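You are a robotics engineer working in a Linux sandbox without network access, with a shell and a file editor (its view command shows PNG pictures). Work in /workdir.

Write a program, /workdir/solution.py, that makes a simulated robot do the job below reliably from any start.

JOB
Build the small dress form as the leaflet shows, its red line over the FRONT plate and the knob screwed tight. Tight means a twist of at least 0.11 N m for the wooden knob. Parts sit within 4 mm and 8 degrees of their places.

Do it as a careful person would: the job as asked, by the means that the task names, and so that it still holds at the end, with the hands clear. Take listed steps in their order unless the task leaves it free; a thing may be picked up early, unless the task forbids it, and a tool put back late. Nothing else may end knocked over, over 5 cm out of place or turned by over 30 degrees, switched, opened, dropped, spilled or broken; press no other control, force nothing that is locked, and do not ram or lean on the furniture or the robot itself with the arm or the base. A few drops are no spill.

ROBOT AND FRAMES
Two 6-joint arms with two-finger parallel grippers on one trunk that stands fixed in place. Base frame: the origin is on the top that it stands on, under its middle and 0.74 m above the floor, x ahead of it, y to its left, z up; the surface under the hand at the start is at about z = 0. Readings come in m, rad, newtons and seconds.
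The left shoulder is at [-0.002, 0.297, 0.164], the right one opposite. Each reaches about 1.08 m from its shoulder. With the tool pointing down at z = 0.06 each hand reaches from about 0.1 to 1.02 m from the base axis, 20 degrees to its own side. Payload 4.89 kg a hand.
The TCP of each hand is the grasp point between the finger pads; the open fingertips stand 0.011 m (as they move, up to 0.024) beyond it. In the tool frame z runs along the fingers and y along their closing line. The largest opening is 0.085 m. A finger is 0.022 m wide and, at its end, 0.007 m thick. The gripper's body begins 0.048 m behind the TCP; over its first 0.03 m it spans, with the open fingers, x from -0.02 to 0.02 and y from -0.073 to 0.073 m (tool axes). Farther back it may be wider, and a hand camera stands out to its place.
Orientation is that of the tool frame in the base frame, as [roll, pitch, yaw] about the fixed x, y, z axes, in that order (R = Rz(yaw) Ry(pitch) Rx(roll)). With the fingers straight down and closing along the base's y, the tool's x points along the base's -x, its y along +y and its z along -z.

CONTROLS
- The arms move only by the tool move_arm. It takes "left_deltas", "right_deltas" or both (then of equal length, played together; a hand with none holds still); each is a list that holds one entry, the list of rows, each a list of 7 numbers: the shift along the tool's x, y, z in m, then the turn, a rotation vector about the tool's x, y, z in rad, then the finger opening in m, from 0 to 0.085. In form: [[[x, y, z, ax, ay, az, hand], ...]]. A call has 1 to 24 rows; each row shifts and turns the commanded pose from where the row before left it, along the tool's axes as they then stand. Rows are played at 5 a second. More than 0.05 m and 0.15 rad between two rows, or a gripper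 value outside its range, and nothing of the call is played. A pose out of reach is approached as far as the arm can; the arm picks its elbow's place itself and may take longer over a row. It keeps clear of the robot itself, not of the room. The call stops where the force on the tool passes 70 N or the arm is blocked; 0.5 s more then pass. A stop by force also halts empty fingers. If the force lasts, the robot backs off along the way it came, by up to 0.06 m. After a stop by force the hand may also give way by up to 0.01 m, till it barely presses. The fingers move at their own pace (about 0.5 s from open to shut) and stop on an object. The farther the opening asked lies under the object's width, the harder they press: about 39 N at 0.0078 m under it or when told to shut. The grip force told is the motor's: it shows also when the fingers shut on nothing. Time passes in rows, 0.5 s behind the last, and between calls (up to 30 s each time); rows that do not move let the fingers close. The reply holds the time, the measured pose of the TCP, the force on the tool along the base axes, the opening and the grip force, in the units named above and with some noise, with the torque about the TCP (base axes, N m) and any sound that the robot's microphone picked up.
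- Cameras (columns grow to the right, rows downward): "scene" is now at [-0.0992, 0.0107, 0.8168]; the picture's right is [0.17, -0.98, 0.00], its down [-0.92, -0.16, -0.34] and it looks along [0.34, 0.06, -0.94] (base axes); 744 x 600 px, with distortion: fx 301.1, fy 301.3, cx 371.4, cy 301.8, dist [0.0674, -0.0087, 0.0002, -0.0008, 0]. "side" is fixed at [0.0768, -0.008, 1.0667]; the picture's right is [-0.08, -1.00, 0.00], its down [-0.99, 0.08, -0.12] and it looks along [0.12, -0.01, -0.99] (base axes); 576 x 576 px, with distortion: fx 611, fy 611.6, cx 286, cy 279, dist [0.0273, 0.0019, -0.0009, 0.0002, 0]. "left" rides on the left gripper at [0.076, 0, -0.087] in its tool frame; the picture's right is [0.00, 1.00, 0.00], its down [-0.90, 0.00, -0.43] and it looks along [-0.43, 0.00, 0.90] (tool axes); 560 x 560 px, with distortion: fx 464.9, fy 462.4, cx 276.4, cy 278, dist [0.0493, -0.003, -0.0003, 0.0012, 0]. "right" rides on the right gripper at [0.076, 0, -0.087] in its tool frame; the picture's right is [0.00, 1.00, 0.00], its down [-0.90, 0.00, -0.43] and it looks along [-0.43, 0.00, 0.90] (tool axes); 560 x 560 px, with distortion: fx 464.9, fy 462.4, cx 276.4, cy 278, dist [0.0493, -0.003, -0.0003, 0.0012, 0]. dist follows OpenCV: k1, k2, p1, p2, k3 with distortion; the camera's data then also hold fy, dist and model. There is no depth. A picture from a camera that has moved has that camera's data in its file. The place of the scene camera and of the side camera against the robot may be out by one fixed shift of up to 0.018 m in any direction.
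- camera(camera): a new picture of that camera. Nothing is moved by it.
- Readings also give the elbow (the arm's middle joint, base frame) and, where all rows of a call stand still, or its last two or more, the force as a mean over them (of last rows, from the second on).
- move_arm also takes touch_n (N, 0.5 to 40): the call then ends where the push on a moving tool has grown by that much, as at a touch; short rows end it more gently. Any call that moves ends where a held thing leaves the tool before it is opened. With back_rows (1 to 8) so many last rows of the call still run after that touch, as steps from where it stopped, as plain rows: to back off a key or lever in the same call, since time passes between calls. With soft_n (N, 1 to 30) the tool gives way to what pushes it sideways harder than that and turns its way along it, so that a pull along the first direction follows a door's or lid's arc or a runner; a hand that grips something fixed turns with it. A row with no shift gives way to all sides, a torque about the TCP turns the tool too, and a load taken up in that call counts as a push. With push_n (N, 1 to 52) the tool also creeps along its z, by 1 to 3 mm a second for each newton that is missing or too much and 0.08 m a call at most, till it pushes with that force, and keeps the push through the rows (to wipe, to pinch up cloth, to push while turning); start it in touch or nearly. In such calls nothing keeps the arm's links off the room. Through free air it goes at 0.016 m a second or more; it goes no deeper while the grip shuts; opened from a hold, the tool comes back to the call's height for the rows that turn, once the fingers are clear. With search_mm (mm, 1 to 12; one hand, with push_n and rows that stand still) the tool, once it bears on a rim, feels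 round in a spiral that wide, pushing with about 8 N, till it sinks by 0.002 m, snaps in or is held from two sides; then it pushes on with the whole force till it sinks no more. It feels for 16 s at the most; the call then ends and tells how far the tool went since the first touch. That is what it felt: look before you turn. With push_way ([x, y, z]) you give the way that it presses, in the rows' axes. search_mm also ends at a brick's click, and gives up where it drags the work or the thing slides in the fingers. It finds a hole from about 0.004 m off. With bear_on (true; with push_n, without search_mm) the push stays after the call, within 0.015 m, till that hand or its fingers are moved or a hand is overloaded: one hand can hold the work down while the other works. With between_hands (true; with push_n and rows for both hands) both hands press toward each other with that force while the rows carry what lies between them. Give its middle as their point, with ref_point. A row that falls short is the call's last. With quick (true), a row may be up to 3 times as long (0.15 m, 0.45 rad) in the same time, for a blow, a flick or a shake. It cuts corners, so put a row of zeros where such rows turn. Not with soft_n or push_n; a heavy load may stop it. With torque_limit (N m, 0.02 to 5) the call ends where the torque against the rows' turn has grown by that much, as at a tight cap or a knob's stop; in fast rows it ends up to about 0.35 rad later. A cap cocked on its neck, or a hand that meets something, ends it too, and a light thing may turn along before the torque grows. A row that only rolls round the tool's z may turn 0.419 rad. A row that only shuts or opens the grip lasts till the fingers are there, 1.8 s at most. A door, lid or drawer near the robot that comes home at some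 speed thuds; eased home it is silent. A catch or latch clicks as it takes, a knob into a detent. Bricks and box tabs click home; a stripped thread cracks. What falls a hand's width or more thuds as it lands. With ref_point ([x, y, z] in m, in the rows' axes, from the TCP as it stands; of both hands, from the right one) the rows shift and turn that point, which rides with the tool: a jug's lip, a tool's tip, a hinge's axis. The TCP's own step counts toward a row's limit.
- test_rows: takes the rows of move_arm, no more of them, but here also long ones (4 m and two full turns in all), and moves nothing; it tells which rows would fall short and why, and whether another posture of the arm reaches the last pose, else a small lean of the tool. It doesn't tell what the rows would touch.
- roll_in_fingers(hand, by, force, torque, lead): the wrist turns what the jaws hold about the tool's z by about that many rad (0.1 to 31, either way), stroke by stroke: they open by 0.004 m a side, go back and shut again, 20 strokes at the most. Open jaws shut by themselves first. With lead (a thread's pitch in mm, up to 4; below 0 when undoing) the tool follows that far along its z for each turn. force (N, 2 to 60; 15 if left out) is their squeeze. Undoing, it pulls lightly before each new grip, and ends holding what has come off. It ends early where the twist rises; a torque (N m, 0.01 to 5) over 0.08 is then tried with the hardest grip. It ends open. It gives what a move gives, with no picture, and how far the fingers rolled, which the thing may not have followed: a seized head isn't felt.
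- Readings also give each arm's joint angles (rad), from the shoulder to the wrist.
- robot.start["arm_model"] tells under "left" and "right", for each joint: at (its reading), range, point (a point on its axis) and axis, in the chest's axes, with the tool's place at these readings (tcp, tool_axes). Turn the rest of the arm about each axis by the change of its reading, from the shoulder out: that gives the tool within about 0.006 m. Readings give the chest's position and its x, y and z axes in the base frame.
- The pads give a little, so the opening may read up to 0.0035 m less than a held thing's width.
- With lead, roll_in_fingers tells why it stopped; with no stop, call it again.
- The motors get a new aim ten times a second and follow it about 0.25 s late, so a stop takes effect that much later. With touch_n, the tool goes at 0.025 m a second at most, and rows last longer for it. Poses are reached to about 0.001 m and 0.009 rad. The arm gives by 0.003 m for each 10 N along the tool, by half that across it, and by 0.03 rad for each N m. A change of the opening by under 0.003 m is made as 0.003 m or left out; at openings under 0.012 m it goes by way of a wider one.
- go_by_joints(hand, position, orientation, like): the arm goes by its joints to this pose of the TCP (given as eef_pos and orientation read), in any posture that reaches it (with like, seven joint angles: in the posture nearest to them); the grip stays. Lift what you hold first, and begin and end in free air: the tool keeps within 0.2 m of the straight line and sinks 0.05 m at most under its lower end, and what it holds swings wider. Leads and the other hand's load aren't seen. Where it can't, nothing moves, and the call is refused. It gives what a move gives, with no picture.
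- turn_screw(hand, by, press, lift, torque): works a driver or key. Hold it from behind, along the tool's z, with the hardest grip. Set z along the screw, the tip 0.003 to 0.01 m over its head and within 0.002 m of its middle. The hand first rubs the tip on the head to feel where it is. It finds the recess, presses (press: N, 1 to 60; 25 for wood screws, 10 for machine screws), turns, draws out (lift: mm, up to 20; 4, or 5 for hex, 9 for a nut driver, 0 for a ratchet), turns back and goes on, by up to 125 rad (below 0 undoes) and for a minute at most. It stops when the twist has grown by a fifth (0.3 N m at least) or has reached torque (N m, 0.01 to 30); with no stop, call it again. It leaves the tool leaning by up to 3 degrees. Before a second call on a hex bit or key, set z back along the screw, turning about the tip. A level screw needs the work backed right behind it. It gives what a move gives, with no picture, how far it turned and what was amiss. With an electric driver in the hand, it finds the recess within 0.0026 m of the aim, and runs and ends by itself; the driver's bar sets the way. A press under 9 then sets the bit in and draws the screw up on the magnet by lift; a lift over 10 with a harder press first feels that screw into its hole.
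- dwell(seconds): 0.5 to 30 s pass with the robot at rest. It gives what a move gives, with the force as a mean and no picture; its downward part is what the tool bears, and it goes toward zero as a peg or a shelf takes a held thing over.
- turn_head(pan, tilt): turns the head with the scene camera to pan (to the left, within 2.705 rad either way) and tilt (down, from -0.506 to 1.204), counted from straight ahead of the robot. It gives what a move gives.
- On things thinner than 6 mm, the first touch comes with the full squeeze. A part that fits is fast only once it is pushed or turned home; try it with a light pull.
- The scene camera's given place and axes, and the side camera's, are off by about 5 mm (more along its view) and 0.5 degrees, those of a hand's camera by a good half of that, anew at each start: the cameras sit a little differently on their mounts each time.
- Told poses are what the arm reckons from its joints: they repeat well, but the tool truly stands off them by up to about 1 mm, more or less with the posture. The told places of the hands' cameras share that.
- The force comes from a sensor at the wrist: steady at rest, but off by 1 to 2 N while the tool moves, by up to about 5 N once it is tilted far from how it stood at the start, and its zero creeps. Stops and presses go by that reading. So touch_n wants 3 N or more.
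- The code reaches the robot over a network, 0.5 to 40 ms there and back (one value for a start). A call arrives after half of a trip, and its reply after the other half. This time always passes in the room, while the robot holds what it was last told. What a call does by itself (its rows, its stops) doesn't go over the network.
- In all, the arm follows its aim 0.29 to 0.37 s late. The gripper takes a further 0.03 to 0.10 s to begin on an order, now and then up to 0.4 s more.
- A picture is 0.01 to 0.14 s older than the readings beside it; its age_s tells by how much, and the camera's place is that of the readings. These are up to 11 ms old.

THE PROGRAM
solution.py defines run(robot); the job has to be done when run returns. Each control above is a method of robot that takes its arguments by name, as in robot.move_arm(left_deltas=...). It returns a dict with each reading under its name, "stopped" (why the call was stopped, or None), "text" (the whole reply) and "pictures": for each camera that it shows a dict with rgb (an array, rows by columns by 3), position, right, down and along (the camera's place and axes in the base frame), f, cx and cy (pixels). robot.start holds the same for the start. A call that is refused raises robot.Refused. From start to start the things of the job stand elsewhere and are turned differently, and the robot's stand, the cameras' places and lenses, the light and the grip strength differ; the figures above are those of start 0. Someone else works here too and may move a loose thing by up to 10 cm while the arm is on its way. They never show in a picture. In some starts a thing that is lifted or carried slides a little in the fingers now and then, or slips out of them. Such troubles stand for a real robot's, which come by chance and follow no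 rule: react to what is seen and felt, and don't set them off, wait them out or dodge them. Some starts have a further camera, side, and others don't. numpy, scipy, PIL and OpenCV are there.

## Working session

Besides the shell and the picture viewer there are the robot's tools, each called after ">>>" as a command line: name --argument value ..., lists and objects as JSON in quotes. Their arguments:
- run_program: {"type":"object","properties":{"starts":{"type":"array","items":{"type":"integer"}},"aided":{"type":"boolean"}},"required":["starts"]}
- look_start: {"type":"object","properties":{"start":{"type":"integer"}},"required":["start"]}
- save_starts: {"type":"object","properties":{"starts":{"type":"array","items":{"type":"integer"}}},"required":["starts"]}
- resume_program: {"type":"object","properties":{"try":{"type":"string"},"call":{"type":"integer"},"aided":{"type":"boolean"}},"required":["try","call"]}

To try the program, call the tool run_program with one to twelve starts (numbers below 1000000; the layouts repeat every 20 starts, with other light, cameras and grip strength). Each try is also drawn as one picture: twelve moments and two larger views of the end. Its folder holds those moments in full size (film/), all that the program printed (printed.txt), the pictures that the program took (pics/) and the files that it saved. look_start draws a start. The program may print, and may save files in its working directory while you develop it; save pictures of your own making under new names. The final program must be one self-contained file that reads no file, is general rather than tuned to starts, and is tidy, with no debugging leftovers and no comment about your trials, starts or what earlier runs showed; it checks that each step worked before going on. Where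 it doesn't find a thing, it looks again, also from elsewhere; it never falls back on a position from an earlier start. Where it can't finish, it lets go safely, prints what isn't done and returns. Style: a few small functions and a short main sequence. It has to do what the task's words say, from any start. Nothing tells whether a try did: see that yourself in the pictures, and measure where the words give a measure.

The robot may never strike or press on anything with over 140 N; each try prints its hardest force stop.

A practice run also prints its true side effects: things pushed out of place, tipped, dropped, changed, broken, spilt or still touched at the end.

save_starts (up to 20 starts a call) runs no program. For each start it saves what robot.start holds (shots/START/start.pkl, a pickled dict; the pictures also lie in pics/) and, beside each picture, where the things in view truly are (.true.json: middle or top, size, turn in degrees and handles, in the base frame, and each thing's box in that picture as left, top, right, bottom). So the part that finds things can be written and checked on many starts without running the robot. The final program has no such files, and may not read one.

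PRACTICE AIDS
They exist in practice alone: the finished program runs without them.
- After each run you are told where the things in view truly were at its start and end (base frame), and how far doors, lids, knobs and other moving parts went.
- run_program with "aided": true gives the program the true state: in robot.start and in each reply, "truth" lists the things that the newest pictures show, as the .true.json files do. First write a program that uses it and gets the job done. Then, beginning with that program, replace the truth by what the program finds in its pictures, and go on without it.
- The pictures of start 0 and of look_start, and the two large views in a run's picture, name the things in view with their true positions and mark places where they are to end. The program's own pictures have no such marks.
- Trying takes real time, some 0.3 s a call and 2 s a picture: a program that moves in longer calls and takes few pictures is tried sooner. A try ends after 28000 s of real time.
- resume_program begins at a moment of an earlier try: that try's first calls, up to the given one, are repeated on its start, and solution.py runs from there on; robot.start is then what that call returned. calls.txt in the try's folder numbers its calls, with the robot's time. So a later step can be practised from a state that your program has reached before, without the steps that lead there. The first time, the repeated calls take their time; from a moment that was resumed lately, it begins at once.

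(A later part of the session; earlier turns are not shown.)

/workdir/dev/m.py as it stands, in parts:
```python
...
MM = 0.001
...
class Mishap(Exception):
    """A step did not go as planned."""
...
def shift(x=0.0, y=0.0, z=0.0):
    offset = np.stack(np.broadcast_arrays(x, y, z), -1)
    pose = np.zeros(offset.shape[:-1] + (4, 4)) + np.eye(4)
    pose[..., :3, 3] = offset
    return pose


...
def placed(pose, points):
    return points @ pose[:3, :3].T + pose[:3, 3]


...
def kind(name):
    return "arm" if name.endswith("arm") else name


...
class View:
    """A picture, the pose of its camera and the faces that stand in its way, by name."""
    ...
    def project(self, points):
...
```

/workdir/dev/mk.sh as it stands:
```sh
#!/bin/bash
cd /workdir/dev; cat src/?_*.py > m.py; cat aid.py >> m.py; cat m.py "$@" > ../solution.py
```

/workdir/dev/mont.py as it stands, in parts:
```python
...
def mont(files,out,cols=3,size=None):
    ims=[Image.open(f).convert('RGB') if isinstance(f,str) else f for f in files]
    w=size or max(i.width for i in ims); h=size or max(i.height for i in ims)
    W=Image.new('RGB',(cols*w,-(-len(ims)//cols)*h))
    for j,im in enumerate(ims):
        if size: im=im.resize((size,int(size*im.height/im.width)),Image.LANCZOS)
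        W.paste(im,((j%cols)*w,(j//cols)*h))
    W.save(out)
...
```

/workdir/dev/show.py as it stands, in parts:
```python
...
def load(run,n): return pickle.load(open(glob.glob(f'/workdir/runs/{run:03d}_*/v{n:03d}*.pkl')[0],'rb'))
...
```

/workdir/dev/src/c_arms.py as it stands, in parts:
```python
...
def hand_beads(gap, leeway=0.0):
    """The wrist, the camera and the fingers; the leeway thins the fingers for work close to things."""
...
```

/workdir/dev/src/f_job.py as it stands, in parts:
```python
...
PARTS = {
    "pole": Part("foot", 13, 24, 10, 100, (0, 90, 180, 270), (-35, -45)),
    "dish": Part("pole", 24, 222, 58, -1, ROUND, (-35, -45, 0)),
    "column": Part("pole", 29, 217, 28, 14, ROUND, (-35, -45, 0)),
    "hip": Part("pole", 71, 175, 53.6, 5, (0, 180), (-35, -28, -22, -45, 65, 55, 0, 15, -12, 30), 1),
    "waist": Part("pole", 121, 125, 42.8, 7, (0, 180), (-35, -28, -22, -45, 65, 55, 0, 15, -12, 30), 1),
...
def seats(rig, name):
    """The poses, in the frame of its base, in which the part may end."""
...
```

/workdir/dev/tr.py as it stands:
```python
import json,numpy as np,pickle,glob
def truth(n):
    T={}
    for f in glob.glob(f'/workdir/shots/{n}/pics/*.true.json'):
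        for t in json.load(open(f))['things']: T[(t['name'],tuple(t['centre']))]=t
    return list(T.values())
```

```bash
cd /workdir/dev; cat src/e_rig.py src/f_job.py aid.py aid_survey.py
```

```text
# ------------------------------------------------------------------------------------- the robot and what it knows

class Rig:
    """The working hand, the known poses of the things, and the part in the hand with its pose in the tool frame."""

    def __init__(self, robot):
        self.robot, self.now, self.hand = robot, robot.start, HANDS[0]
        self.openings = dict.fromkeys(HANDS, WIDEST)
        self.corrections = dict.fromkeys(HANDS, np.eye(4))
        self.poses, self.held, self.done = {}, {}, []

    def reading(self, name):
        return np.array(self.now[f"{self.hand}_{name}"])

    @property
    def joints(self):
        return np.delete(self.reading("joint angles"), 2)

    @property
    def tool(self):
        pose = shift(*self.reading("eef_pos"))
        pose[:3, :3] = Rotation.from_euler("xyz", self.reading("orientation")).as_matrix()
        return pose

    def solids(self, without=()):
        return [(pose @ place, size) for name, pose in self.poses.items() if name not in without
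                for place, size in SOLIDS[kind(name)]]

    def play(self, poses, **options):
        """Takes the tool through the poses, five a second; tells why it stopped short, if it did."""
        rows = [[*to_twist(inv(a) @ b).tolist(), self.openings[self.hand]] for a, b in zip([self.tool] + poses, poses)]
        for first in range(0, len(rows), 24):
            self.now = self.robot.move_arm(**{f"{self.hand}_deltas": [rows[first:first + 24]]}, **options)
            if self.now["stopped"]:
                log("stop", self.now["stopped"][:110], self.reading("force"))
                return self.now["stopped"]
        return None

    def slide(self, goal, step=0.015):
        """Goes straight to the goal and comes to rest."""
        if self.play(between(self.tool, goal, step) + [goal]):
            raise Mishap("the hand was stopped on its way")

    def feel(self, goal, step=0.001, force=5):
        """Goes straight toward the goal; tells whether a touch ended that."""
        return bool(self.play(between(self.tool, goal, step, 0.02), touch_n=force))

    def set_opening(self, opening):
        if opening != self.openings[self.hand]:
            self.openings[self.hand] = float(opening)
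            self.play([self.tool] * 2)

    def travel(self, goal, solids=None):
        """Goes to these joint angles by a way that is clear of everything known."""
        start, solids = self.joints, self.solids() if solids is None else solids
        on_tool = np.concatenate([hand_beads(self.reading("finger_gap"))]
                                 + [part_beads(name, pose) for name, pose in self.held.items()])
        at_ends = clearance(self.hand, [start, goal], on_tool, solids)

        def is_free(joints):
            near_ends = at_ends - 0.002 + 0.05 * abs(joints[:, None] - [start, goal]).max(2)
            return (clearance(self.hand, joints, on_tool, solids) > np.minimum(near_ends.min(1), 0.018)).all()

        way = find_way(is_free, start, goal) if at_ends[1] > 0 else None
        log("travel", self.hand, goal, at_ends, way and len(way))
        if way is None:
            raise Mishap("no free way for the arm")
        joints = np.concatenate([joint_line(a, b, 0.004) for a, b in zip(way, way[1:])])
        tools = link_poses(self.hand, joints)[-1]
        turns = Rotation.from_matrix(tools[:-1, :3, :3].transpose(0, 2, 1) @ tools[1:, :3, :3]).magnitude()
        times = np.max([norm(np.diff(tools[:, :3, 3], axis=0), axis=1) / 0.035, turns / 0.125,
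                        abs(np.diff(joints, axis=0)).max(1) / 0.125], 0).cumsum()
        stopped = self.play(list(tools[1:][np.diff(np.floor(times), prepend=0) > 0]) + [tools[-1]] * 3)
        if stopped or abs(self.joints - goal).max() > 0.08:
            raise Mishap("the arm did not get where it was sent")

    def reach(self, tool):
        self.travel(joints_for(self.hand, tool)[0])

    def use(self, hand):
        if hand != self.hand:
            self.travel(PARKED[self.hand])
            self.hand = hand

    def snap(self):
        picture = self.robot.camera(camera=self.hand)["pictures"][self.hand]
        pose = shift(*picture["position"])
        pose[:3, :3] = Rotation.from_matrix(np.c_[picture["right"], picture["down"], picture["along"]]).as_matrix()
        things = {**self.poses, **{name: self.tool @ in_tool for name, in_tool in self.held.items()}}
        screens = {name: placed(at, SHAPES[kind(name)].faces) for name, at in things.items()}
        screens["fingers"] = placed(self.tool, finger_faces(self.reading("finger_gap")))
        return View(picture, pose @ self.corrections[self.hand], screens)

    def vantage(self, hand, point, distance, headings=np.radians(range(0, 360, 20)), tilts=(0.44, 0.2, -0.05, 0.7)):
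        """The cost and the joint angles of the handiest pose from which a hand's camera has the point in sight."""
        headings, tilts = (a.ravel() for a in np.meshgrid(headings, tilts))
        cameras = pointing(headings, tilts) @ CAMERA
        cameras[:, :3, 3] = point - distance * cameras[:, :3, 2]
        joints = joints_for(hand, cameras @ inv(CAMERA))
        room = clearance(hand, joints, hand_beads(WIDEST), self.solids())
        sight = point - cameras[:, None, :3, 2] * np.linspace(0.06, distance, 12)[:, None]
        clear = (room > 0.016) & (gap_to_solids(sight, np.zeros(12), self.solids() + MAST) > 0.015)
        start = self.joints if hand == self.hand else PARKED[hand]
        costs = abs(joints - start).max(1) + 2 * abs(tilts - tilts[0]) - 30 * np.minimum(room, 0.04)
        costs = np.where(clear, costs + 3 * (hand != self.hand), np.inf)
        return costs.min(), joints[costs.argmin()]

    def look_at(self, point, distance=0.18, hands=HANDS, **choice):
        """A view of the point from about that far, or None if there is no room for one."""
        for extra in (0, 0.06, 0.14):
            offers = {hand: self.vantage(hand, point, distance + extra, **choice) for hand in hands}
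            hand = min(offers, key=lambda h: offers[h][0])
            if offers[hand][0] < np.inf:
                self.use(hand)
                self.set_opening(WIDEST)
                self.travel(offers[hand][1])
                return self.snap()
        return None


# ---------------------------------------------------------------------------------------------------------- the job

@dataclass
class Part:
    base: str           # what it goes onto
    seat: float         # its height there, in mm
    depth: float        # how far it slides to get there
    width: float        # between the fingers
    lowest: float       # how far down on it the fingers come
    headings: tuple     # of the tool in its frame, in degrees
    tilts: tuple        # of the tool, the best first
    turns: int = 4      # in how many ways it fits


ROUND = tuple(range(0, 360, 15))
PARTS = {
    "pole": Part("foot", 13, 24, 10, 100, (0, 90, 180, 270), (-35, -45)),
    "dish": Part("pole", 24, 222, 58, -1, ROUND, (-35, -45, 0)),
    "column": Part("pole", 29, 217, 28, 14, ROUND, (-35, -45, 0)),
    "hip": Part("pole", 71, 175, 53.6, 5, (0, 180), (-35, -28, -22, -45, 65, 55, 0, 15, -12, 30), 1),
    "waist": Part("pole", 121, 125, 42.8, 7, (0, 180), (-35, -28, -22, -45, 65, 55, 0, 15, -12, 30), 1),
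    "bust": Part("pole", 149, 97, 25, 64.5, ROUND, (0, -12), 1),
    "neck plate": Part("pole", 225, 21, 30, 2, ROUND, (0, -12)),
    "knob": Part("pole", 235, 11, 27, 6, ROUND, (0,), 6),
    "arm": Part("bust", 56.3, 12, 21, -28, (0, 180), (0, 15, -15, 30, -30), 2),
}
ASIDE = {-28: -4, -22: -9, 55: 8}       # by tilt: how far beside the bore the fingers hold, to clear the pole
STEPS = ("pole", "dish", "column", "hip", "waist", "bust", "neck plate", "knob", "first arm", "second arm")
ON_TABLE = np.array([4 * MM, 4 * MM, 0.5 * MM, 0.004, 0.004, 0.06])
IN_HAND = np.array([2 * MM, 1 * MM, 2 * MM, 0.01, 0.03, 0.015])
WOBBLE = np.array([1.5 * MM, 1.5 * MM, 0.7 * MM, 0.008, 0.008, 0.01])
BACK, LIFT, HOVER = 0.05, 0.045, 0.08


def grips(part):
    """The poses of the tool in the part's frame by which it can be held, and what each costs."""
    headings, tilts = (np.radians(a).ravel() for a in np.meshgrid(part.headings, part.tilts))
    pads = part.lowest * MM + 0.011 * abs(np.sin(tilts)) + 0.009 * np.cos(tilts)
    aside = np.repeat([ASIDE.get(tilt, 0) * MM for tilt in part.tilts], len(part.headings))
    depth = 0.009 - tip_reach(part.width * MM)
    tools = turn("z", headings) @ shift(aside, 0, pads) @ pointing(0, tilts) @ shift(z=depth)
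    return tools, np.repeat(np.arange(len(part.tilts)), len(part.headings))


def seats(rig, name):
    """The poses, in the frame of its base, in which the part may end."""
    part = PARTS[kind(name)]
    poses = turn("z", np.arange(part.turns) * 2 * PI / part.turns) @ shift(z=part.seat * MM)
    if kind(name) == "arm":
        taken = [inv(rig.poses["bust"]) @ rig.poses[other] for other in rig.done if kind(other) == "arm"]
        return [pose for pose in poses @ shift(x=58.4 * MM) if all(pose[0, 3] * other[0, 3] < 0 for other in taken)]
    return poses


def room_for(rig, hand, name, tools, rise):
    """For each tool pose the room that the arm has in coming there from behind and in rising from it."""
    on_tool = hand_beads(PARTS[kind(name)].width * MM + 0.016)
    on_tool[on_tool[:, 3] < 0.005, 3] -= 0.01
    stations = [tools @ shift(z=-BACK), tools] + [shift(z=z) @ tools for z in np.linspace(0, rise, 4)[1:]]
    joints = joints_for(hand, np.stack(stations, 1)).reshape(len(tools), -1, 6)
    room = np.zeros(len(tools))
    for i in np.nonzero(abs(np.diff(joints, axis=1)).max((1, 2)) < 0.7)[0]:
        gaps = clearance(hand, joints[i], on_tool, rig.solids(without=[name]))
        room[i] = (gaps.min() > 0.01) * np.minimum(gaps, 0.03).mean()
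    return room


def merits(rig, name, pose, rise=LIFT, among=None):
    """By hand and grip, how well the part can be taken from this pose or brought to it; zero where it can't."""
    tools, costs = grips(PARTS[kind(name)])
    table = np.zeros((len(HANDS), len(tools)))
    for row, hand, chosen in zip(table, HANDS, table == 0 if among is None else among > 0):
        if chosen.any():
            row[chosen] = room_for(rig, hand, name, pose @ tools[chosen], rise)
    return table * 0.95 ** costs


def free_places(rig, name):
    """Poses, in no order, in which the part could stand on the bare table."""
    rng = np.random.default_rng(0)
    for x, y, yaw in rng.uniform([0.12, -0.45, 0], [0.45, 0.45, 2 * PI], (1500, 3)):
        pose = shift(x, y) @ turn("z", yaw)
        part = part_beads(name, pose)
        if gap_to_solids(part[None, :, :3], part[:, 3], rig.solids(without=[name]) + MAST)[0] > 0.02:
            yield pose


def plan(rig, name):
    """The hand and the grip for the part, and its seat; or, where no grip suits both, a place for a new grip."""
    part = PARTS[kind(name)]
    taking = merits(rig, name, rig.poses[name]) * [[1 + 0.1 * (hand == rig.hand)] for hand in HANDS]
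    ends = seats(rig, name)
    putting = np.array([merits(rig, name, rig.poses[part.base] @ seat, part.depth * MM + HOVER) for seat in ends])
    table, final = taking * putting, (taking * putting).any()
    log("plan", name, (taking > 0).sum(1), (putting > 0).sum((0, 2)), (table > 0).sum())
    if not final:
        ends, table = [], []
        for place in free_places(rig, name):
            onward = (merits(rig, name, place, among=putting.max(0)) * putting).max()
            there = merits(rig, name, place, among=taking * onward)
            if there.any():
                ends.append(place)
                table.append(taking * there * onward)
            if len(ends) == 10:
                break
    if not len(ends):
        raise Mishap("no grip suits")
    end, hand, grip = np.unravel_index(np.argmax(table), np.shape(table))
    return HANDS[hand], grips(part)[0][grip], ends[end], final


def refit(rig, views, name, slack=ON_TABLE):
    pose = fit(views, name, rig.poses[name], slack)[0]
    log("refit", name, to_twist(inv(rig.poses[name]) @ pose) * 1000, support(views, name, pose))
    rig.poses[name] = pose


def refit_in_hand(rig, view, name):
    pose = fit([view], name, rig.tool @ rig.held[name], IN_HAND, (16, 10, 6, 4, 2.5, 2), rig.tool)[0]
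    log("in hand", name, to_twist(inv(rig.tool @ rig.held[name]) @ pose) * 1000, support([view], name, pose))
    rig.held[name] = inv(rig.tool) @ pose
    view.screens[name] = placed(pose, SHAPES[kind(name)].faces)


def top_of(rig, name):
    faces = SHAPES[kind(name)].faces
    return placed(rig.poses[name], UP * faces[..., 2].max())


def calibrate(rig, hand):
    """Finds how the hand's camera sits on its mount, from views of the foot from several sides."""
    views = []
    for side, tilt in zip(range(0, 360, 90), (0.4, -0.15, 0.4, -0.15)):
        headings = np.radians(range(side, side + 90, 10))
        views.append(rig.look_at(top_of(rig, "foot"), 0.16, [hand], headings=headings, tilts=(tilt, 0.1, 0.7)))
    views = [view for view in views if view]
    rig.poses["foot"], rig.corrections[hand] = fit(views, "foot", rig.poses["foot"], ON_TABLE * [1, 1, 0, 0, 0, 1],
                                                   (16, 12, 8, 5, 3, 2), camera_slack=[3 * MM] * 3 + [0.006] * 3)
    log("calibrate", hand, len(views), to_twist(rig.corrections[hand]) * 1000, to_twist(rig.poses["foot"]) * 1000)


def take(rig, name, hand, grip):
    width = PARTS[kind(name)].width * MM
    rig.use(hand)
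    rig.set_opening(min(width + 0.016, WIDEST))
    rig.reach(rig.poses[name] @ grip @ shift(z=-BACK))
    refit(rig, [rig.snap()], name, ON_TABLE / 3)
    rig.slide(rig.poses[name] @ grip @ shift(z=-0.03))
    if rig.feel(rig.poses[name] @ grip, 0.003):
        raise Mishap("the fingers met something")
    rig.set_opening(max(width - 0.012, 0))
    log("gap", rig.reading("finger_gap"), rig.reading("grasp_force"), rig.reading("force"))
    if abs(rig.reading("finger_gap") - width) > 0.005:
        raise Mishap("the fingers missed it")
    rig.held[name] = inv(rig.tool) @ rig.poses.pop(name)
    if rig.feel(shift(z=LIFT) @ rig.tool, 0.004, 20):
        raise Mishap("it did not come free")
    log("lifted", rig.reading("finger_gap"), rig.reading("force"))


def let_go(rig, name, pose):
    rig.poses[name] = pose
    rig.held.clear()
    rig.set_opening(min(PARTS[kind(name)].width * MM + 0.016, WIDEST))
    rig.slide(rig.tool @ shift(z=-BACK))


def set_down(rig, name, place):
    rig.reach(shift(z=LIFT) @ place @ inv(rig.held[name]))
    refit_in_hand(rig, rig.snap(), name)
    rig.slide(shift(z=0.008) @ place @ inv(rig.held[name]))
    touched = rig.feel(shift(z=-0.008) @ place @ inv(rig.held[name]))
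    log("set down", touched, to_twist(inv(place) @ rig.tool @ rig.held[name]) * 1000)
    let_go(rig, name, place)


def put_on(rig, name, seat):
    part = PARTS[kind(name)]
    depth = part.depth * MM

    def tool_at(height, x=0.0, y=0.0):
        return rig.poses[part.base] @ seat @ shift(x, y, height) @ inv(rig.held[name])

    def height():
        return (inv(rig.poses[part.base] @ seat) @ rig.tool @ rig.held[name])[:3, 3]

    rig.reach(tool_at(depth + HOVER))
    views = [rig.snap()]
    refit_in_hand(rig, views[0], name)
    rig.slide(tool_at(depth + 0.015))
    views.append(rig.snap())
    refit_in_hand(rig, views[1], name)
    refit(rig, views, part.base, WOBBLE if part.base != "foot" else ON_TABLE / 2)
    for x, y in [(0, 0), (1, 0), (-1, 0), (0, 1), (0, -1), (1, 1), (-1, -1), (1, -1), (-1, 1)]:
        rig.slide(tool_at(depth + 0.004, x * MM, y * MM))
        log("try", x, y, height() * 1000)
        touched = rig.feel(tool_at(max(depth - 0.018, 0.003), x * MM, y * MM), force=8)
        log("  ->", touched, height() * 1000, rig.reading("force"))
        if not touched or name == "knob":
            break
    else:
        raise Mishap("it would not go on")
    if name == "knob":
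        rig.snap()
        for _ in range(3):
            rig.now = rig.robot.roll_in_fingers(hand=rig.hand, by=20, force=30, torque=0.15, lead=1.25)
            log(rig.now["text"][-500:], height() * 1000)
            if rig.now["stopped"]:
                break
    else:
        rig.feel(tool_at(0.003), 0.004, 12)
        log("down", height() * 1000, rig.reading("force"))
        touched = rig.feel(tool_at(-0.006), force=8)
        log("seat", touched, height() * 1000, rig.reading("force"))
    let_go(rig, name, rig.poses[part.base] @ seat)
    refit(rig, [rig.snap()], name, WOBBLE)
    rig.done.append(name)


def run(robot):
    rig = Rig(robot)
    survey(rig)
    for name in STEPS:
        log("=====", name, rig.now["time"])
        while name not in rig.done:
            refit(rig, [rig.look_at(top_of(rig, name))], name)
            hand, grip, end, final = plan(rig, name)
            take(rig, name, hand, grip)
            (put_on if final else set_down)(rig, name, end)
    rig.travel(PARKED[rig.hand])

# ---- dev hooks
import pickle,time
np.set_printoptions(precision=3,suppress=True,linewidth=220)
def log(*a):
    f=lambda x: ('%.3f'%x if isinstance(x,(float,np.floating)) else np.array2string(x,precision=1 if abs(x).max()>4 else 3) if isinstance(x,np.ndarray) and x.ndim and x.size else x)
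    print(*map(f,a),flush=True)
NAMES={'iron foot':'foot','square pole':'pole','pin dish':'dish','wooden column':'column','hip piece':'hip','waist piece':'waist','bust piece':'bust','neck plate':'neck plate','wooden knob':'knob','dress form leaflet':'leaflet','body parts board':'body board','stand parts board':'stand board','arm':'first arm'}
def true_poses(things):
    out={}
    for t in things['things'] if isinstance(things,dict) else things:
        if t['name'] not in NAMES: continue
        n=NAMES[t['name']]; n='second arm' if n in out else n
        T=shift(*t['centre'])@turn('z',np.radians(t['yaw']))
        if kind(n)=='arm': T=T@turn('y',np.radians(t['tilt']))@shift(.0033,0,.061)
        else: T=T@turn('x',-np.radians(t['tilt']))@shift(0,{'hip':-.0023,'bust':.0034}.get(n,0),-t['size'][2]/2)
        out[n]=T
    return out
_snap=Rig.snap; COUNT=[0]
def snap(self):
    cam=self.robot.camera; box={}
    class Spy:
        def camera(s,**k): box['r']=cam(**k); return box['r']
    robot,self.robot=self.robot,Spy(); v=_snap(self); self.robot=robot; COUNT[0]+=1
    pic={k:x for k,x in v.picture.items() if k!='rgb'}; pic['png']=cv2.imencode('.png',v.picture['rgb'])[1]
    pickle.dump(dict(picture=pic,pose=v.pose,tool=self.tool,gap=self.reading('finger_gap'),hand=self.hand,poses=dict(self.poses),held=dict(self.held),done=list(self.done),truth=box['r'].get('truth'),corr=dict(self.corrections),time=self.now['time']),open('v%03d.pkl'%COUNT[0],'wb'))
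    log('snap',COUNT[0],self.now['time']); return v
Rig.snap=snap
def survey(rig):
    rig.poses=true_poses(rig.robot.camera(camera='scene')['truth'])
    for hand in HANDS:
        rig.hand=hand; T=rig.tool
        if T[2,3]<0.29: rig.slide(shift(z=0.295-T[2,3])@T)
        rig.travel(PARKED[hand])
    rig.poses.update(true_poses(rig.robot.camera(camera='scene')['truth']))
    P=rig.poses
    if 'stand board' not in P: P['stand board']=P['dish']@shift(-.0347,-.0451,-.014)
    if 'body board' not in P: P['body board']=P['hip']@shift(.052,.0525,-.008)
    for n,(x,y,z) in {'pole':(-68,62,8),'column':(-68,-50,8),'neck plate':(0,-55,8),'knob':(66,-55,8)}.items(): P.setdefault(n,P['stand board']@shift(x*MM,y*MM,z*MM))
    for n,(x,y,z) in {'waist':(52,-52,8)}.items(): P.setdefault(n,P['body board']@shift(x*MM,y*MM,z*MM))
    for n,y in(('first arm',78.3),('second arm',28.3)): P[n]=P['body board']@shift(.0833,y*MM,.142)@turn('y',.062)
    log(list(P))
    for hand in ('left','right'): calibrate(rig,hand)
```

```bash
cd /workdir/dev; cat t4.py; cat mont.py; cat tplan.py; cat t2.py; ls /workdir /workdir/shots/2 /workdir/shots/2/pics
```

```text
from m import *
import pickle
from mont import *
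ims=[]
def ov(pic,tool,gap,size=450):
    pose=shift(*pic['position']); pose[:3,:3]=np.c_[pic['right'],pic['down'],pic['along']]; v=View(pic,pose,{})
    B=hand_beads(gap); X=placed(tool,B[:,:3]); uv=v.project(X); d=(X-pose[:3,3])@pose[:3,2]; r=pic['f']*B[:,3]/d
    c=v.project(placed(tool,np.array([0,0,-.07]))); w=pic['f']*.26/d.mean(); k=size/w; M=np.array([[k,0,size/2-k*c[0]],[0,k,size/2-k*c[1]]])
    im=cv2.warpAffine(pic['rgb'],M,(size,size),flags=cv2.INTER_CUBIC); im=(255*(im/255.)**.6).astype(np.uint8)
    for u,a in zip(uv@M[:,:2].T+M[:,2],r*k): cv2.circle(im,tuple(map(int,u)),int(abs(a)),(0,255,255),1)
    return Image.fromarray(im)
for n,c,h in((13,'side','left'),(2,'scene','left'),(2,'side','right'),(5,'scene','left')):
    s=pickle.load(open(f'../shots/{n}/start.pkl','rb')); T=shift(*s[h+'_eef_pos']); T[:3,:3]=Rotation.from_euler('xyz',s[h+'_orientation']).as_matrix()
    ims.append(ov(s['pictures'][c],T,.085))
mont(ims,'../pics/a.png',4)
import sys
from PIL import Image
def mont(files,out,cols=3,size=None):
    ims=[Image.open(f).convert('RGB') if isinstance(f,str) else f for f in files]
    w=size or max(i.width for i in ims); h=size or max(i.height for i in ims)
    W=Image.new('RGB',(cols*w,-(-len(ims)//cols)*h))
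    for j,im in enumerate(ims):
        if size: im=im.resize((size,int(size*im.height/im.width)),Image.LANCZOS)
        W.paste(im,((j%cols)*w,(j//cols)*h))
    W.save(out)
if __name__=='__main__':
    mont(sys.argv[4:],sys.argv[1],int(sys.argv[2]),int(sys.argv[3]) or None)
import sys,time,pickle
from m import *
import m
from tr import truth
m.log=lambda *a:None
def setup(n):
    class R: start=pickle.load(open(f'../shots/{n}/start.pkl','rb'))
    rig=Rig(R); P=rig.poses=true_poses(truth(n))
    P['stand board']=P['dish']@shift(-.0347,-.0451,-.014)
    if 'body board' not in P: P['body board']=P['hip']@shift(.052,.0525,-.008)
    for k,(x,y,z) in {'pole':(-68,62,8),'column':(-68,-50,8),'neck plate':(0,-55,8),'knob':(66,-55,8)}.items(): P.setdefault(k,P['stand board']@shift(x*MM,y*MM,z*MM))
    P.setdefault('waist',P['body board']@shift(.052,-.052,.008))
    for k,y in(('first arm',78.3),('second arm',28.3)): P[k]=P['body board']@shift(.0833,y*MM,.142)@turn('y',.062)
    return rig
if __name__=='__main__':
  for n in map(int,sys.argv[1:]):
    rig=setup(n); out=[]; t=time.time()
    for name in STEPS:
        part=PARTS[kind(name)]
        try:
          for k in range(3):
            hand,grip,seat,final=plan(rig,name); rig.hand=hand; T=rig.poses[name]@grip
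            out.append('%s %s%d/%d'%(name[:4],hand[0],np.degrees(np.arctan2(-T[0,1],T[1,1]))%360,round(np.degrees(np.arcsin(grip[2,0])))))
            if final: break
            rig.poses[name]=seat; out[-1]+=' >%.2f,%.2f'%tuple(seat[:2,3])
        except Mishap: seat=seats(rig,name)[0]; out.append(name[:5]+' XXXX')
        rig.poses[name]=rig.poses[part.base]@seat; rig.done.append(name)
    print(n,'|'.join(out),'%.0fs'%(time.time()-t),flush=True)
from tplan import *
def detail(rig,hand,name,tool,rise):
    on_tool=hand_beads(PARTS[kind(name)].width*MM+0.016); on_tool[on_tool[:,3]<0.005,3]-=0.01
    st=[tool@shift(z=-BACK),tool]+[shift(z=z)@tool for z in np.linspace(0,rise,4)[1:]]
    q=joints_for(hand,np.array(st))
    if np.isnan(q).any(): return 'ik'
    if abs(np.diff(q,axis=0)).max()>.7: return 'jump'
    base=clearance(hand,q,on_tool,[]).min(); c,r=arm_beads(hand,q,on_tool); res={'robot':base}
    if abs(gap_to_solids(c[:,5:],r[5:],MAST).min()-.008-base)<1e-6: res={'mast':base}
    if abs(gap_to_solids(c[:,5:],r[5:],ROOM).min()-base)<1e-6: res={'room':base}
    for k in rig.poses:
        if k!=name: res[k]=gap_to_solids(c[:,5:],r[5:],rig.solids([j for j in rig.poses if j!=k])).min()
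    k=min(res,key=res.get); return 'OK' if res[k]>.01 else '%s%d'%(k[:5],res[k]*1000)
if __name__=='__main__':
  for n in map(int,sys.argv[1:]):
    rig=setup(n)
    for name in STEPS[:5]:
        part=PARTS[name]; seat=seats(rig,name)[0]
        if name in('hip','waist'):
          for hand in HANDS:
            for hd in(0,180):
              row=[]
              for tilt,off in((-12,20),(-20,14),(-28,6),(-35,0),(-50,0),(65,0),(50,-12)):
                t=np.radians(tilt); pads=part.lowest*MM+.011*abs(np.sin(t))+.009*np.cos(t)
                g=turn('z',np.radians(hd))@shift(x=-off*MM,z=pads)@pointing(0,t)@shift(z=.009-tip_reach(part.width*MM))
                row.append('%8s/%-8s'%(detail(rig,hand,name,rig.poses[name]@g,LIFT),detail(rig,hand,name,rig.poses['pole']@seat@g,part.depth*MM+HOVER)))
              print(n,name[:3],hand[0],'%3d'%hd,*row)
        rig.poses[name]=rig.poses[part.base]@seat; rig.done.append(name)
/workdir:
dev
pics
runs
shots
solution.py
start0

/workdir/shots/2:
pics
start.pkl

/workdir/shots/2/pics:
000_left.json
000_left.png
000_left.true.json
000_right.json
000_right.png
000_right.true.json
000_scene.json
000_scene.png
000_scene.true.json
000_side.json
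000_side.png
000_side.true.json
```

```bash
cd /workdir/dev; cat > t5.py <<'E'
from m import *
import pickle,sys
from mont import *
ims=[]
def ov(pic,tool,gap,size=420):
    pose=shift(*pic['position']); pose[:3,:3]=np.c_[pic['right'],pic['down'],pic['along']]; v=View(pic,pose,{})
    X=placed(tool,np.array([[.083,0,z] for z in (-.102,-.15,-.2,-.242)]+[[0,0,0],[0,0,-.242]])); uv=v.project(X); d=(X-pose[:3,3])@pose[:3,2]
    c=v.project(placed(tool,np.array([.04,0,-.14]))); w=pic['f']*.32/d.mean(); k=size/w; M=np.array([[k,0,size/2-k*c[0]],[0,k,size/2-k*c[1]]])
    im=cv2.warpAffine(pic['rgb'],M,(size,size),flags=cv2.INTER_CUBIC); im=(255*(im/255.)**.6).astype(np.uint8)
    for u in uv@M[:,:2].T+M[:,2]: cv2.circle(im,tuple(map(int,u)),3,(0,255,255),1)
    return Image.fromarray(im)
for n,c,h in((2,'side','right'),(2,'scene','right'),(2,'scene','left'),(13,'side','left'),(13,'scene','right'),(5,'scene','left'),(5,'scene','right'),(0,'side','right')):
    s=pickle.load(open(f'../shots/{n}/start.pkl','rb')); T=shift(*s[h+'_eef_pos']); T[:3,:3]=Rotation.from_euler('xyz',s[h+'_orientation']).as_matrix()
    print(n,s['left_eef_pos'],s['right_eef_pos'])
    ims.append(ov(s['pictures'][c],T,.085))
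mont(ims,'../pics/a.png',4)
E
python3 t5.py
```

```text
2 [0.3857, 0.0484, 0.3298] [0.2908, -0.2573, 0.2686]
2 [0.3857, 0.0484, 0.3298] [0.2908, -0.2573, 0.2686]
2 [0.3857, 0.0484, 0.3298] [0.2908, -0.2573, 0.2686]
13 [0.6204, 0.0614, 0.2882] [0.3853, -0.4075, 0.2769]
13 [0.6204, 0.0614, 0.2882] [0.3853, -0.4075, 0.2769]
5 [0.6101, 0.0813, 0.2326] [0.2987, -0.2486, 0.286]
5 [0.6101, 0.0813, 0.2326] [0.2987, -0.2486, 0.286]
0 [0.3712, 0.1125, 0.3542] [0.4427, -0.3442, 0.2635]
```

View /workdir/pics/a.png

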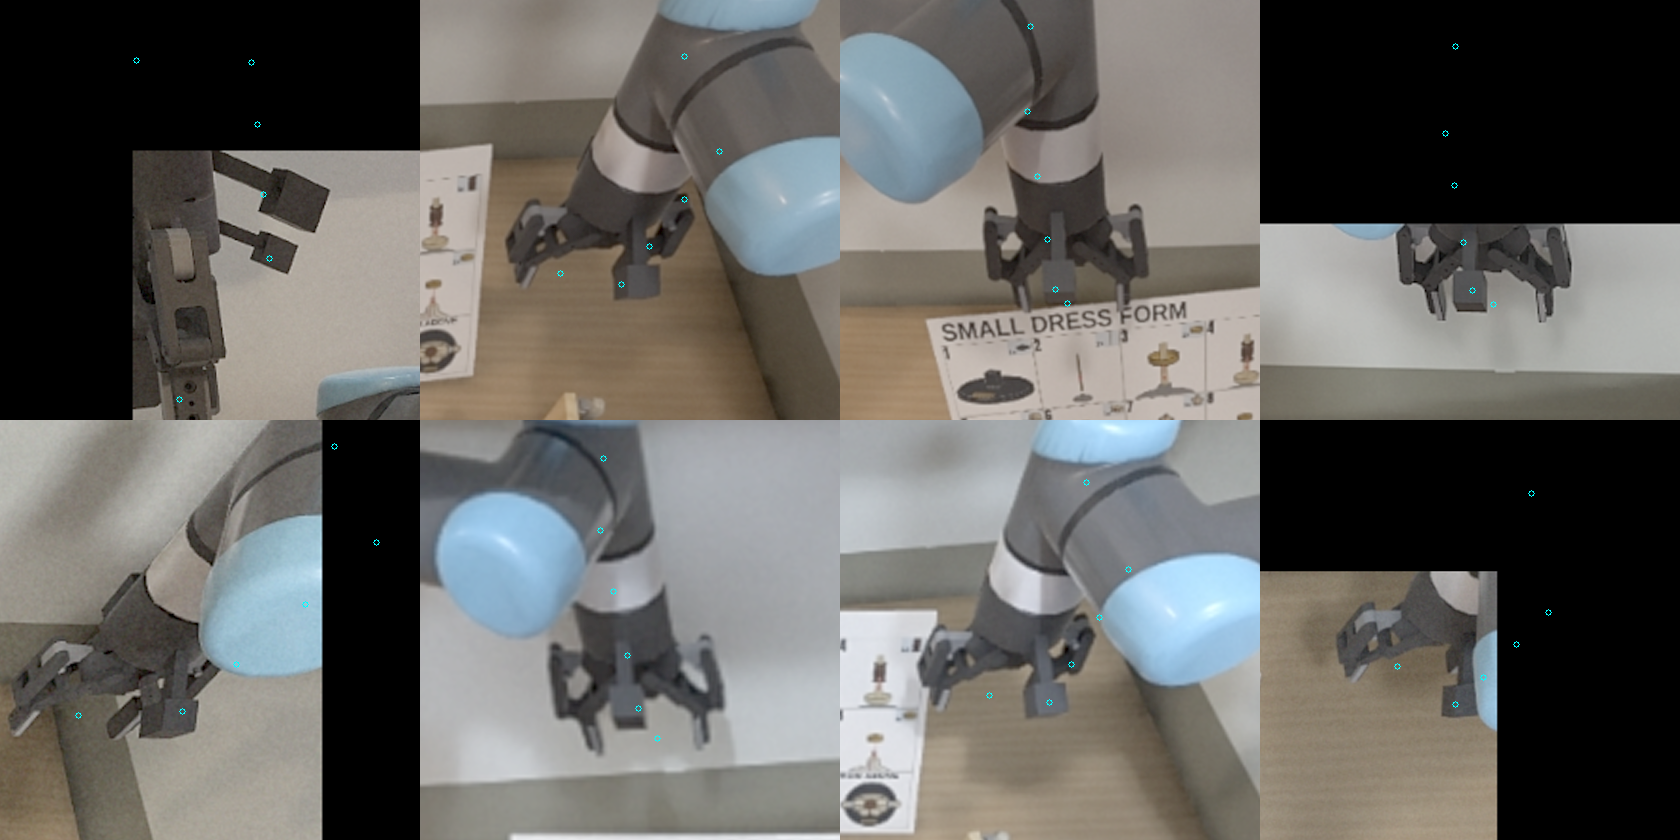

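```bash
cd /workdir/dev; python3 - <<'E'
import re
p='src/f_job.py'; s=open(p).read()
s=s.replace('''    on_tool = hand_beads(PARTS[kind(name)].width * MM + 0.016)
    on_tool[on_tool[:, 3] < 0.005, 3] -= 0.01
''','''    on_tool = hand_beads(PARTS[kind(name)].width * MM + 0.016, leeway=0.008)
''')
s=s.replace('''    ends = seats(rig, name)
    putting''','''    if not taking.any():
        raise Mishap("it is out of reach")
    ends = seats(rig, name)
    putting''')
open(p,'w').write(s)
p='t2.py'; s=open(p).read()
s=s.replace("on_tool=hand_beads(PARTS[kind(name)].width*MM+0.016); on_tool[on_tool[:,3]<0.005,3]-=0.01","on_tool=hand_beads(PARTS[kind(name)].width*MM+0.016,.008)")
open(p,'w').write(s)
E
./mk.sh aid_survey.py; (python3 tplan.py 0 1 2 3 4 5 6 7 8 9 > /tmp/a.txt &  python3 tplan.py 10 11 12 13 14 15 16 17 18 19 > /tmp/b.txt; wait); cat /tmp/a.txt /tmp/b.txt
```

```text
0 pole r180/-35|dish r345/-35|colu l90/-35|hip l93/-35|wais r272/-22|bust XXXX|neck r149/0|knob l90/0|firs l92/0|seco l272/0 6s
1 pole r178/-35|dish r343/-35|colu l88/-35|hip l83/-35|wais r263/-35|bust l353/0|neck l103/-12|knob l192/0|firs l83/0|seco l263/0 6s
2 pole r180/-35|dish r345/-35|colu l90/-35|hip l265/15 >0.41,0.43|hip l164/-35|wais r265/-35|bust l354/0|neck l105/-12|knob l74/0|firs l265/0|seco l265/0 6s
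3 pole r178/-35|dish r192/-35|colu l88/-35|hip l269/15 >0.38,0.38|hip l275/-35|wais r269/-45|bust l179/0|neck l118/-12|knob l328/0|firs l89/0|seco l269/0 6s
4 pole r180/-35|dish r224/-35|colu r135/-35|hip l271/15 >0.41,0.43|hip l164/-35|wais r274/-45|bust l271/0|neck l105/-12|knob l240/0|firs l92/0|seco l272/0 7s
5 pole r93/-35|dish r214/-35|colu r153/-35|hip r93/15 >0.27,0.41|hip l179/-35|wais r274/-35|bust l274/0|neck l109/-12|knob l304/0|firs l95/0|seco l275/0 6s
6 pole r180/-35|dish r210/-35|colu l90/-35|hip l269/15 >0.44,0.38|hip l269/-35|wais r88/55|bust l269/0|neck l105/-12|knob l240/0|firs l269/0|seco l269/0 6s
7 pole r180/-35|dish r345/-35|colu l90/-35|hip l284/15 >0.41,0.43|hip l164/-35|wais l284/-12 >0.43,0.42|wais l185/-35|bust l13/0|neck l90/-12|knob l90/0|firs l284/0|seco l284/0 7s
8 pole r176/-35|dish r190/-35|colu l86/-35|hip l263/15 >0.41,0.43|hip l164/-35|wais l261/-12 >0.43,0.42|wais l185/-35|bust l263/0|neck l101/-12|knob l341/0|firs l263/0|seco l263/0 7s
9 pole r176/-35|dish r207/-35|colu l87/-35|hip l91/-28|wais r271/-35|bust r1/0|neck r117/0|knob l221/0|firs l271/0|seco l271/0 5s
10 pole r181/-35|dish r346/-35|colu r150/-35|hip l90/-28|wais r272/-35|bust l271/0|neck l91/-12|knob l301/0|firs l92/0|seco l272/0 6s
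11 pole r180/-35|dish l210/-35|colu l90/-35|hip l88/-22 >0.44,0.38|hip l269/-35|wais r268/-35|bust l268/0|neck l105/-12|knob l74/0|firs l268/0|seco l268/0 6s
12 pole r180/-35|dish r345/-35|colu r135/-35|hip l271/15 >0.38,0.38|hip l275/-35|wais r271/-45 >0.43,0.27|wais l322/-22|bust l92/0|neck l105/-12|knob l90/0|firs l271/0|seco l271/0 15s
13 pole r180/-35|dish r345/-35|colu l90/-35|hip r297/-35 >0.24,0.06|hip l115/-35|wais l297/-35|bust l298/0|neck l90/-12|knob l345/0|firs l297/0|seco l297/0 7s
14 pole r180/-35|dish r194/-35|colu r135/-35|hip l271/15 >0.44,0.38|hip l269/-35|wais r91/55|bust l92/0|neck l149/-12|knob l240/0|firs l272/0|seco l272/0 6s
15 pole r180/-35|dish l210/-35|colu l90/-35|hip r264/-28|wais r264/-45|bust l264/0|neck l90/-12|knob l74/0|firs l264/0|seco l264/0 5s
16 pole r178/-35|dish r208/-35|colu l88/-35|hip l291/0 >0.41,0.28|hip l240/-35|wais r291/-45|bust l199/0|neck l72/-12|knob l283/0|firs l291/0|seco l291/0 6s
17 pole r180/-35|dish r345/-35|colu l90/-35|hip l91/-22|wais r271/-35 >0.43,0.31|wais l159/-28|bust l271/0|neck l90/-12|knob l74/0|firs l271/0|seco l91/0 12s
18 pole r178/-35|dish r208/-35|colu l88/-35|hip l88/-22 >0.32,0.31|hip l52/65|wais r267/-35|bust l357/0|neck l103/-12|knob l147/0|firs l267/0|seco l87/0 6s
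19 pole r180/-35|dish r270/-35|colu r180/-35|hip l79/-28|wais r259/-35 >0.43,0.42|wais l185/-35|bust l79/0|neck l90/-12|knob l330/0|firs l79/0|seco l259/0 6s
```

>>> run_program --starts '[9]' --aided true

```text
start 9: the program crashed; ended at 631 s after 231 calls; force stops 1, the hardest at 70 N; side effects: form board b tipped; form board b is still touched; form arm is still touched; picture: runs/009_start9/film.png
truly, at the start (base frame, m): iron foot middle [0.157, -0.025, 0.019], turned -82.0 degrees; square pole middle [0.177, 0.302, 0.131], turned -93.0 degrees; pin dish middle [0.156, 0.2, 0.021], turned -93.0 degrees; wooden column middle [0.066, 0.307, 0.029], turned -93.0 degrees; hip piece middle [0.146, -0.192, 0.033], turned -89.0 degrees; waist piece middle [0.146, -0.296, 0.022], turned -89.0 degrees; bust piece middle [0.241, -0.196, 0.046], turned -89.0 degrees; neck plate middle [0.057, 0.24, 0.013], turned -93.0 degrees; arm middle [0.227, -0.319, 0.083], turned -89.0 degrees; arm middle [0.276, -0.319, 0.083], turned -89.0 degrees; wooden knob middle [0.054, 0.174, 0.022], turned -93.0 degrees; dress form leaflet middle [0.409, -0.024, 0.133], turned -93.0 degrees; body parts board middle [0.196, -0.244, 0.067], turned -89.0 degrees
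truly, at the end (base frame, m): iron foot middle [0.157, -0.025, 0.019], turned -82.0 degrees; square pole middle [0.153, -0.03, 0.142], turned -82.0 degrees; pin dish middle [0.156, -0.027, 0.047], turned -81.0 degrees; wooden column middle [0.156, -0.027, 0.069], turned 8.0 degrees; hip piece middle [0.155, -0.029, 0.115], turned -83.0 degrees; waist piece middle [0.152, -0.03, 0.154], turned -83.0 degrees; bust piece middle [0.148, -0.033, 0.205], turned -83.0 degrees; neck plate middle [0.15, -0.035, 0.249], turned 97.0 degrees; arm middle [0.125, -0.127, 0.23], turned -84.0 degrees; arm middle [0.17, -0.116, 0.236], turned -84.0 degrees; wooden knob middle [0.149, -0.035, 0.268], turned 160.0 degrees; body parts board middle [0.096, -0.089, 0.164], turned -85.0 degrees; dress form leaflet middle [0.458, -0.005, 0.133], turned -81.0 degrees; stand parts board middle [0.112, 0.237, 0.017], turned -93.0 degrees
rs rolled: 18.5
strokes: 7 [-4.4  1.8  4.2]
t_eef_pos: [-0.062, -0.2518, 0.727]
right_orientation: [3.138, -0.002, -1.642]
right_force: [0.3, 0.6, 0.2]
right_mean force: [0.36, 0.37, 0.31]
right_moment: [-0.1, 0.04, 0.02]
right_finger_gap: 0.0851
right_grasp_force: 0.1
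right_joint angles: [1.491, -0.075, 0.0, 0.309, 0.23, 1.567, -0.009]
right_elbow: [0.0501, -0.4509, 0.5879]
chest position: [-0.0001, 0.0, 0.164]
chest axes: [[1.0, 0.0, 0.0], [0.0, 1.0, 0.0], [0.0, 0.0, 1.0]]
head pan, tilt: [0.129, 1.185]
fingers rolled: 15.708
strokes: 6 [-4.4  1.5  1.1]
8, -0.002, -1.642]
right_force: [0.3, 0.3, 0.3]
right_mean force: [0.5, 0.28, 0.35]
right_moment: [-0.06, 0.04, 0.02]
right_finger_gap: 0.0851
right_grasp_force: 0.1
right_joint angles: [1.491, -0.075, 0.0, 0.309, 0.23, 1.567, -0.009]
right_elbow: [0.0501, -0.4509, 0.5879]
chest position: [-0.0001, 0.0, 0.164]
chest axes: [[1.0, 0.0, 0.0], [0.0, 1.0, 0.0], [0.0, 0.0, 1.0]]
head pan, tilt: [0.129, 1.185]
fingers rolled: 3.281
strokes: 4
stopped: the twist at the wrist rose to the torque asked for [-0.588 -0.043  0.889]
snap 49 606.500
refit knob [-1.298  0.601  0.538 -1.327 -1.291  0.29 ] 0.865
===== first arm 606.500
travel left [0.969 0.87  0.657 1.266 1.212 0.921] [0.048 0.048] 2
snap 50 611.100
refit first arm [-1.5 -0.8 -0.1  0.3 -0.2 -9.1] 0.788
plan first arm [4 6] [ 6 12] 4
travel left [ 1.165  1.124  0.19   1.015  1.694 -0.379] [0.048 0.024] 2
snap 51 616.200
refit first arm [-0.2 -0.1 -0.   0.   0.   9.9] 0.828
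gap 0.0211 34.9 [-1.  -1.4  0.6]
lifted 0.0209 [-1.6 -0.8 -6.6]
travel left [ 1.148  0.169  1.441  1.37   1.652 -0.275] [0.002 0.001] 3
snap 52 628.800
in hand first arm [ -1.7  -0.1  -1.    4.7 -27.2   5.8] 0.516
stop stopped in row 6 (left hand): the force on the tool passed its limit at 70 N (the readings are from after the  [ 0.4 -2.9  3. ]
Traceback (most recent call last):
  File "solution.py", line 836, in run
    (put_on if final else set_down)(rig, name, end)
    ~~~~~~~~~~~~~~~~~~~~~~~~~~~~~~~^^^^^^^^^^^^^^^^
  File "solution.py", line 797, in put_on
    rig.slide(tool_at(depth + 0.015))
    ~~~~~~~~~^^^^^^^^^^^^^^^^^^^^^^^^
  File "solution.py", line 528, in slide
    raise Mishap("the hand was stopped on its way")
<run_path>.Mishap: the hand was stopped on its way
```

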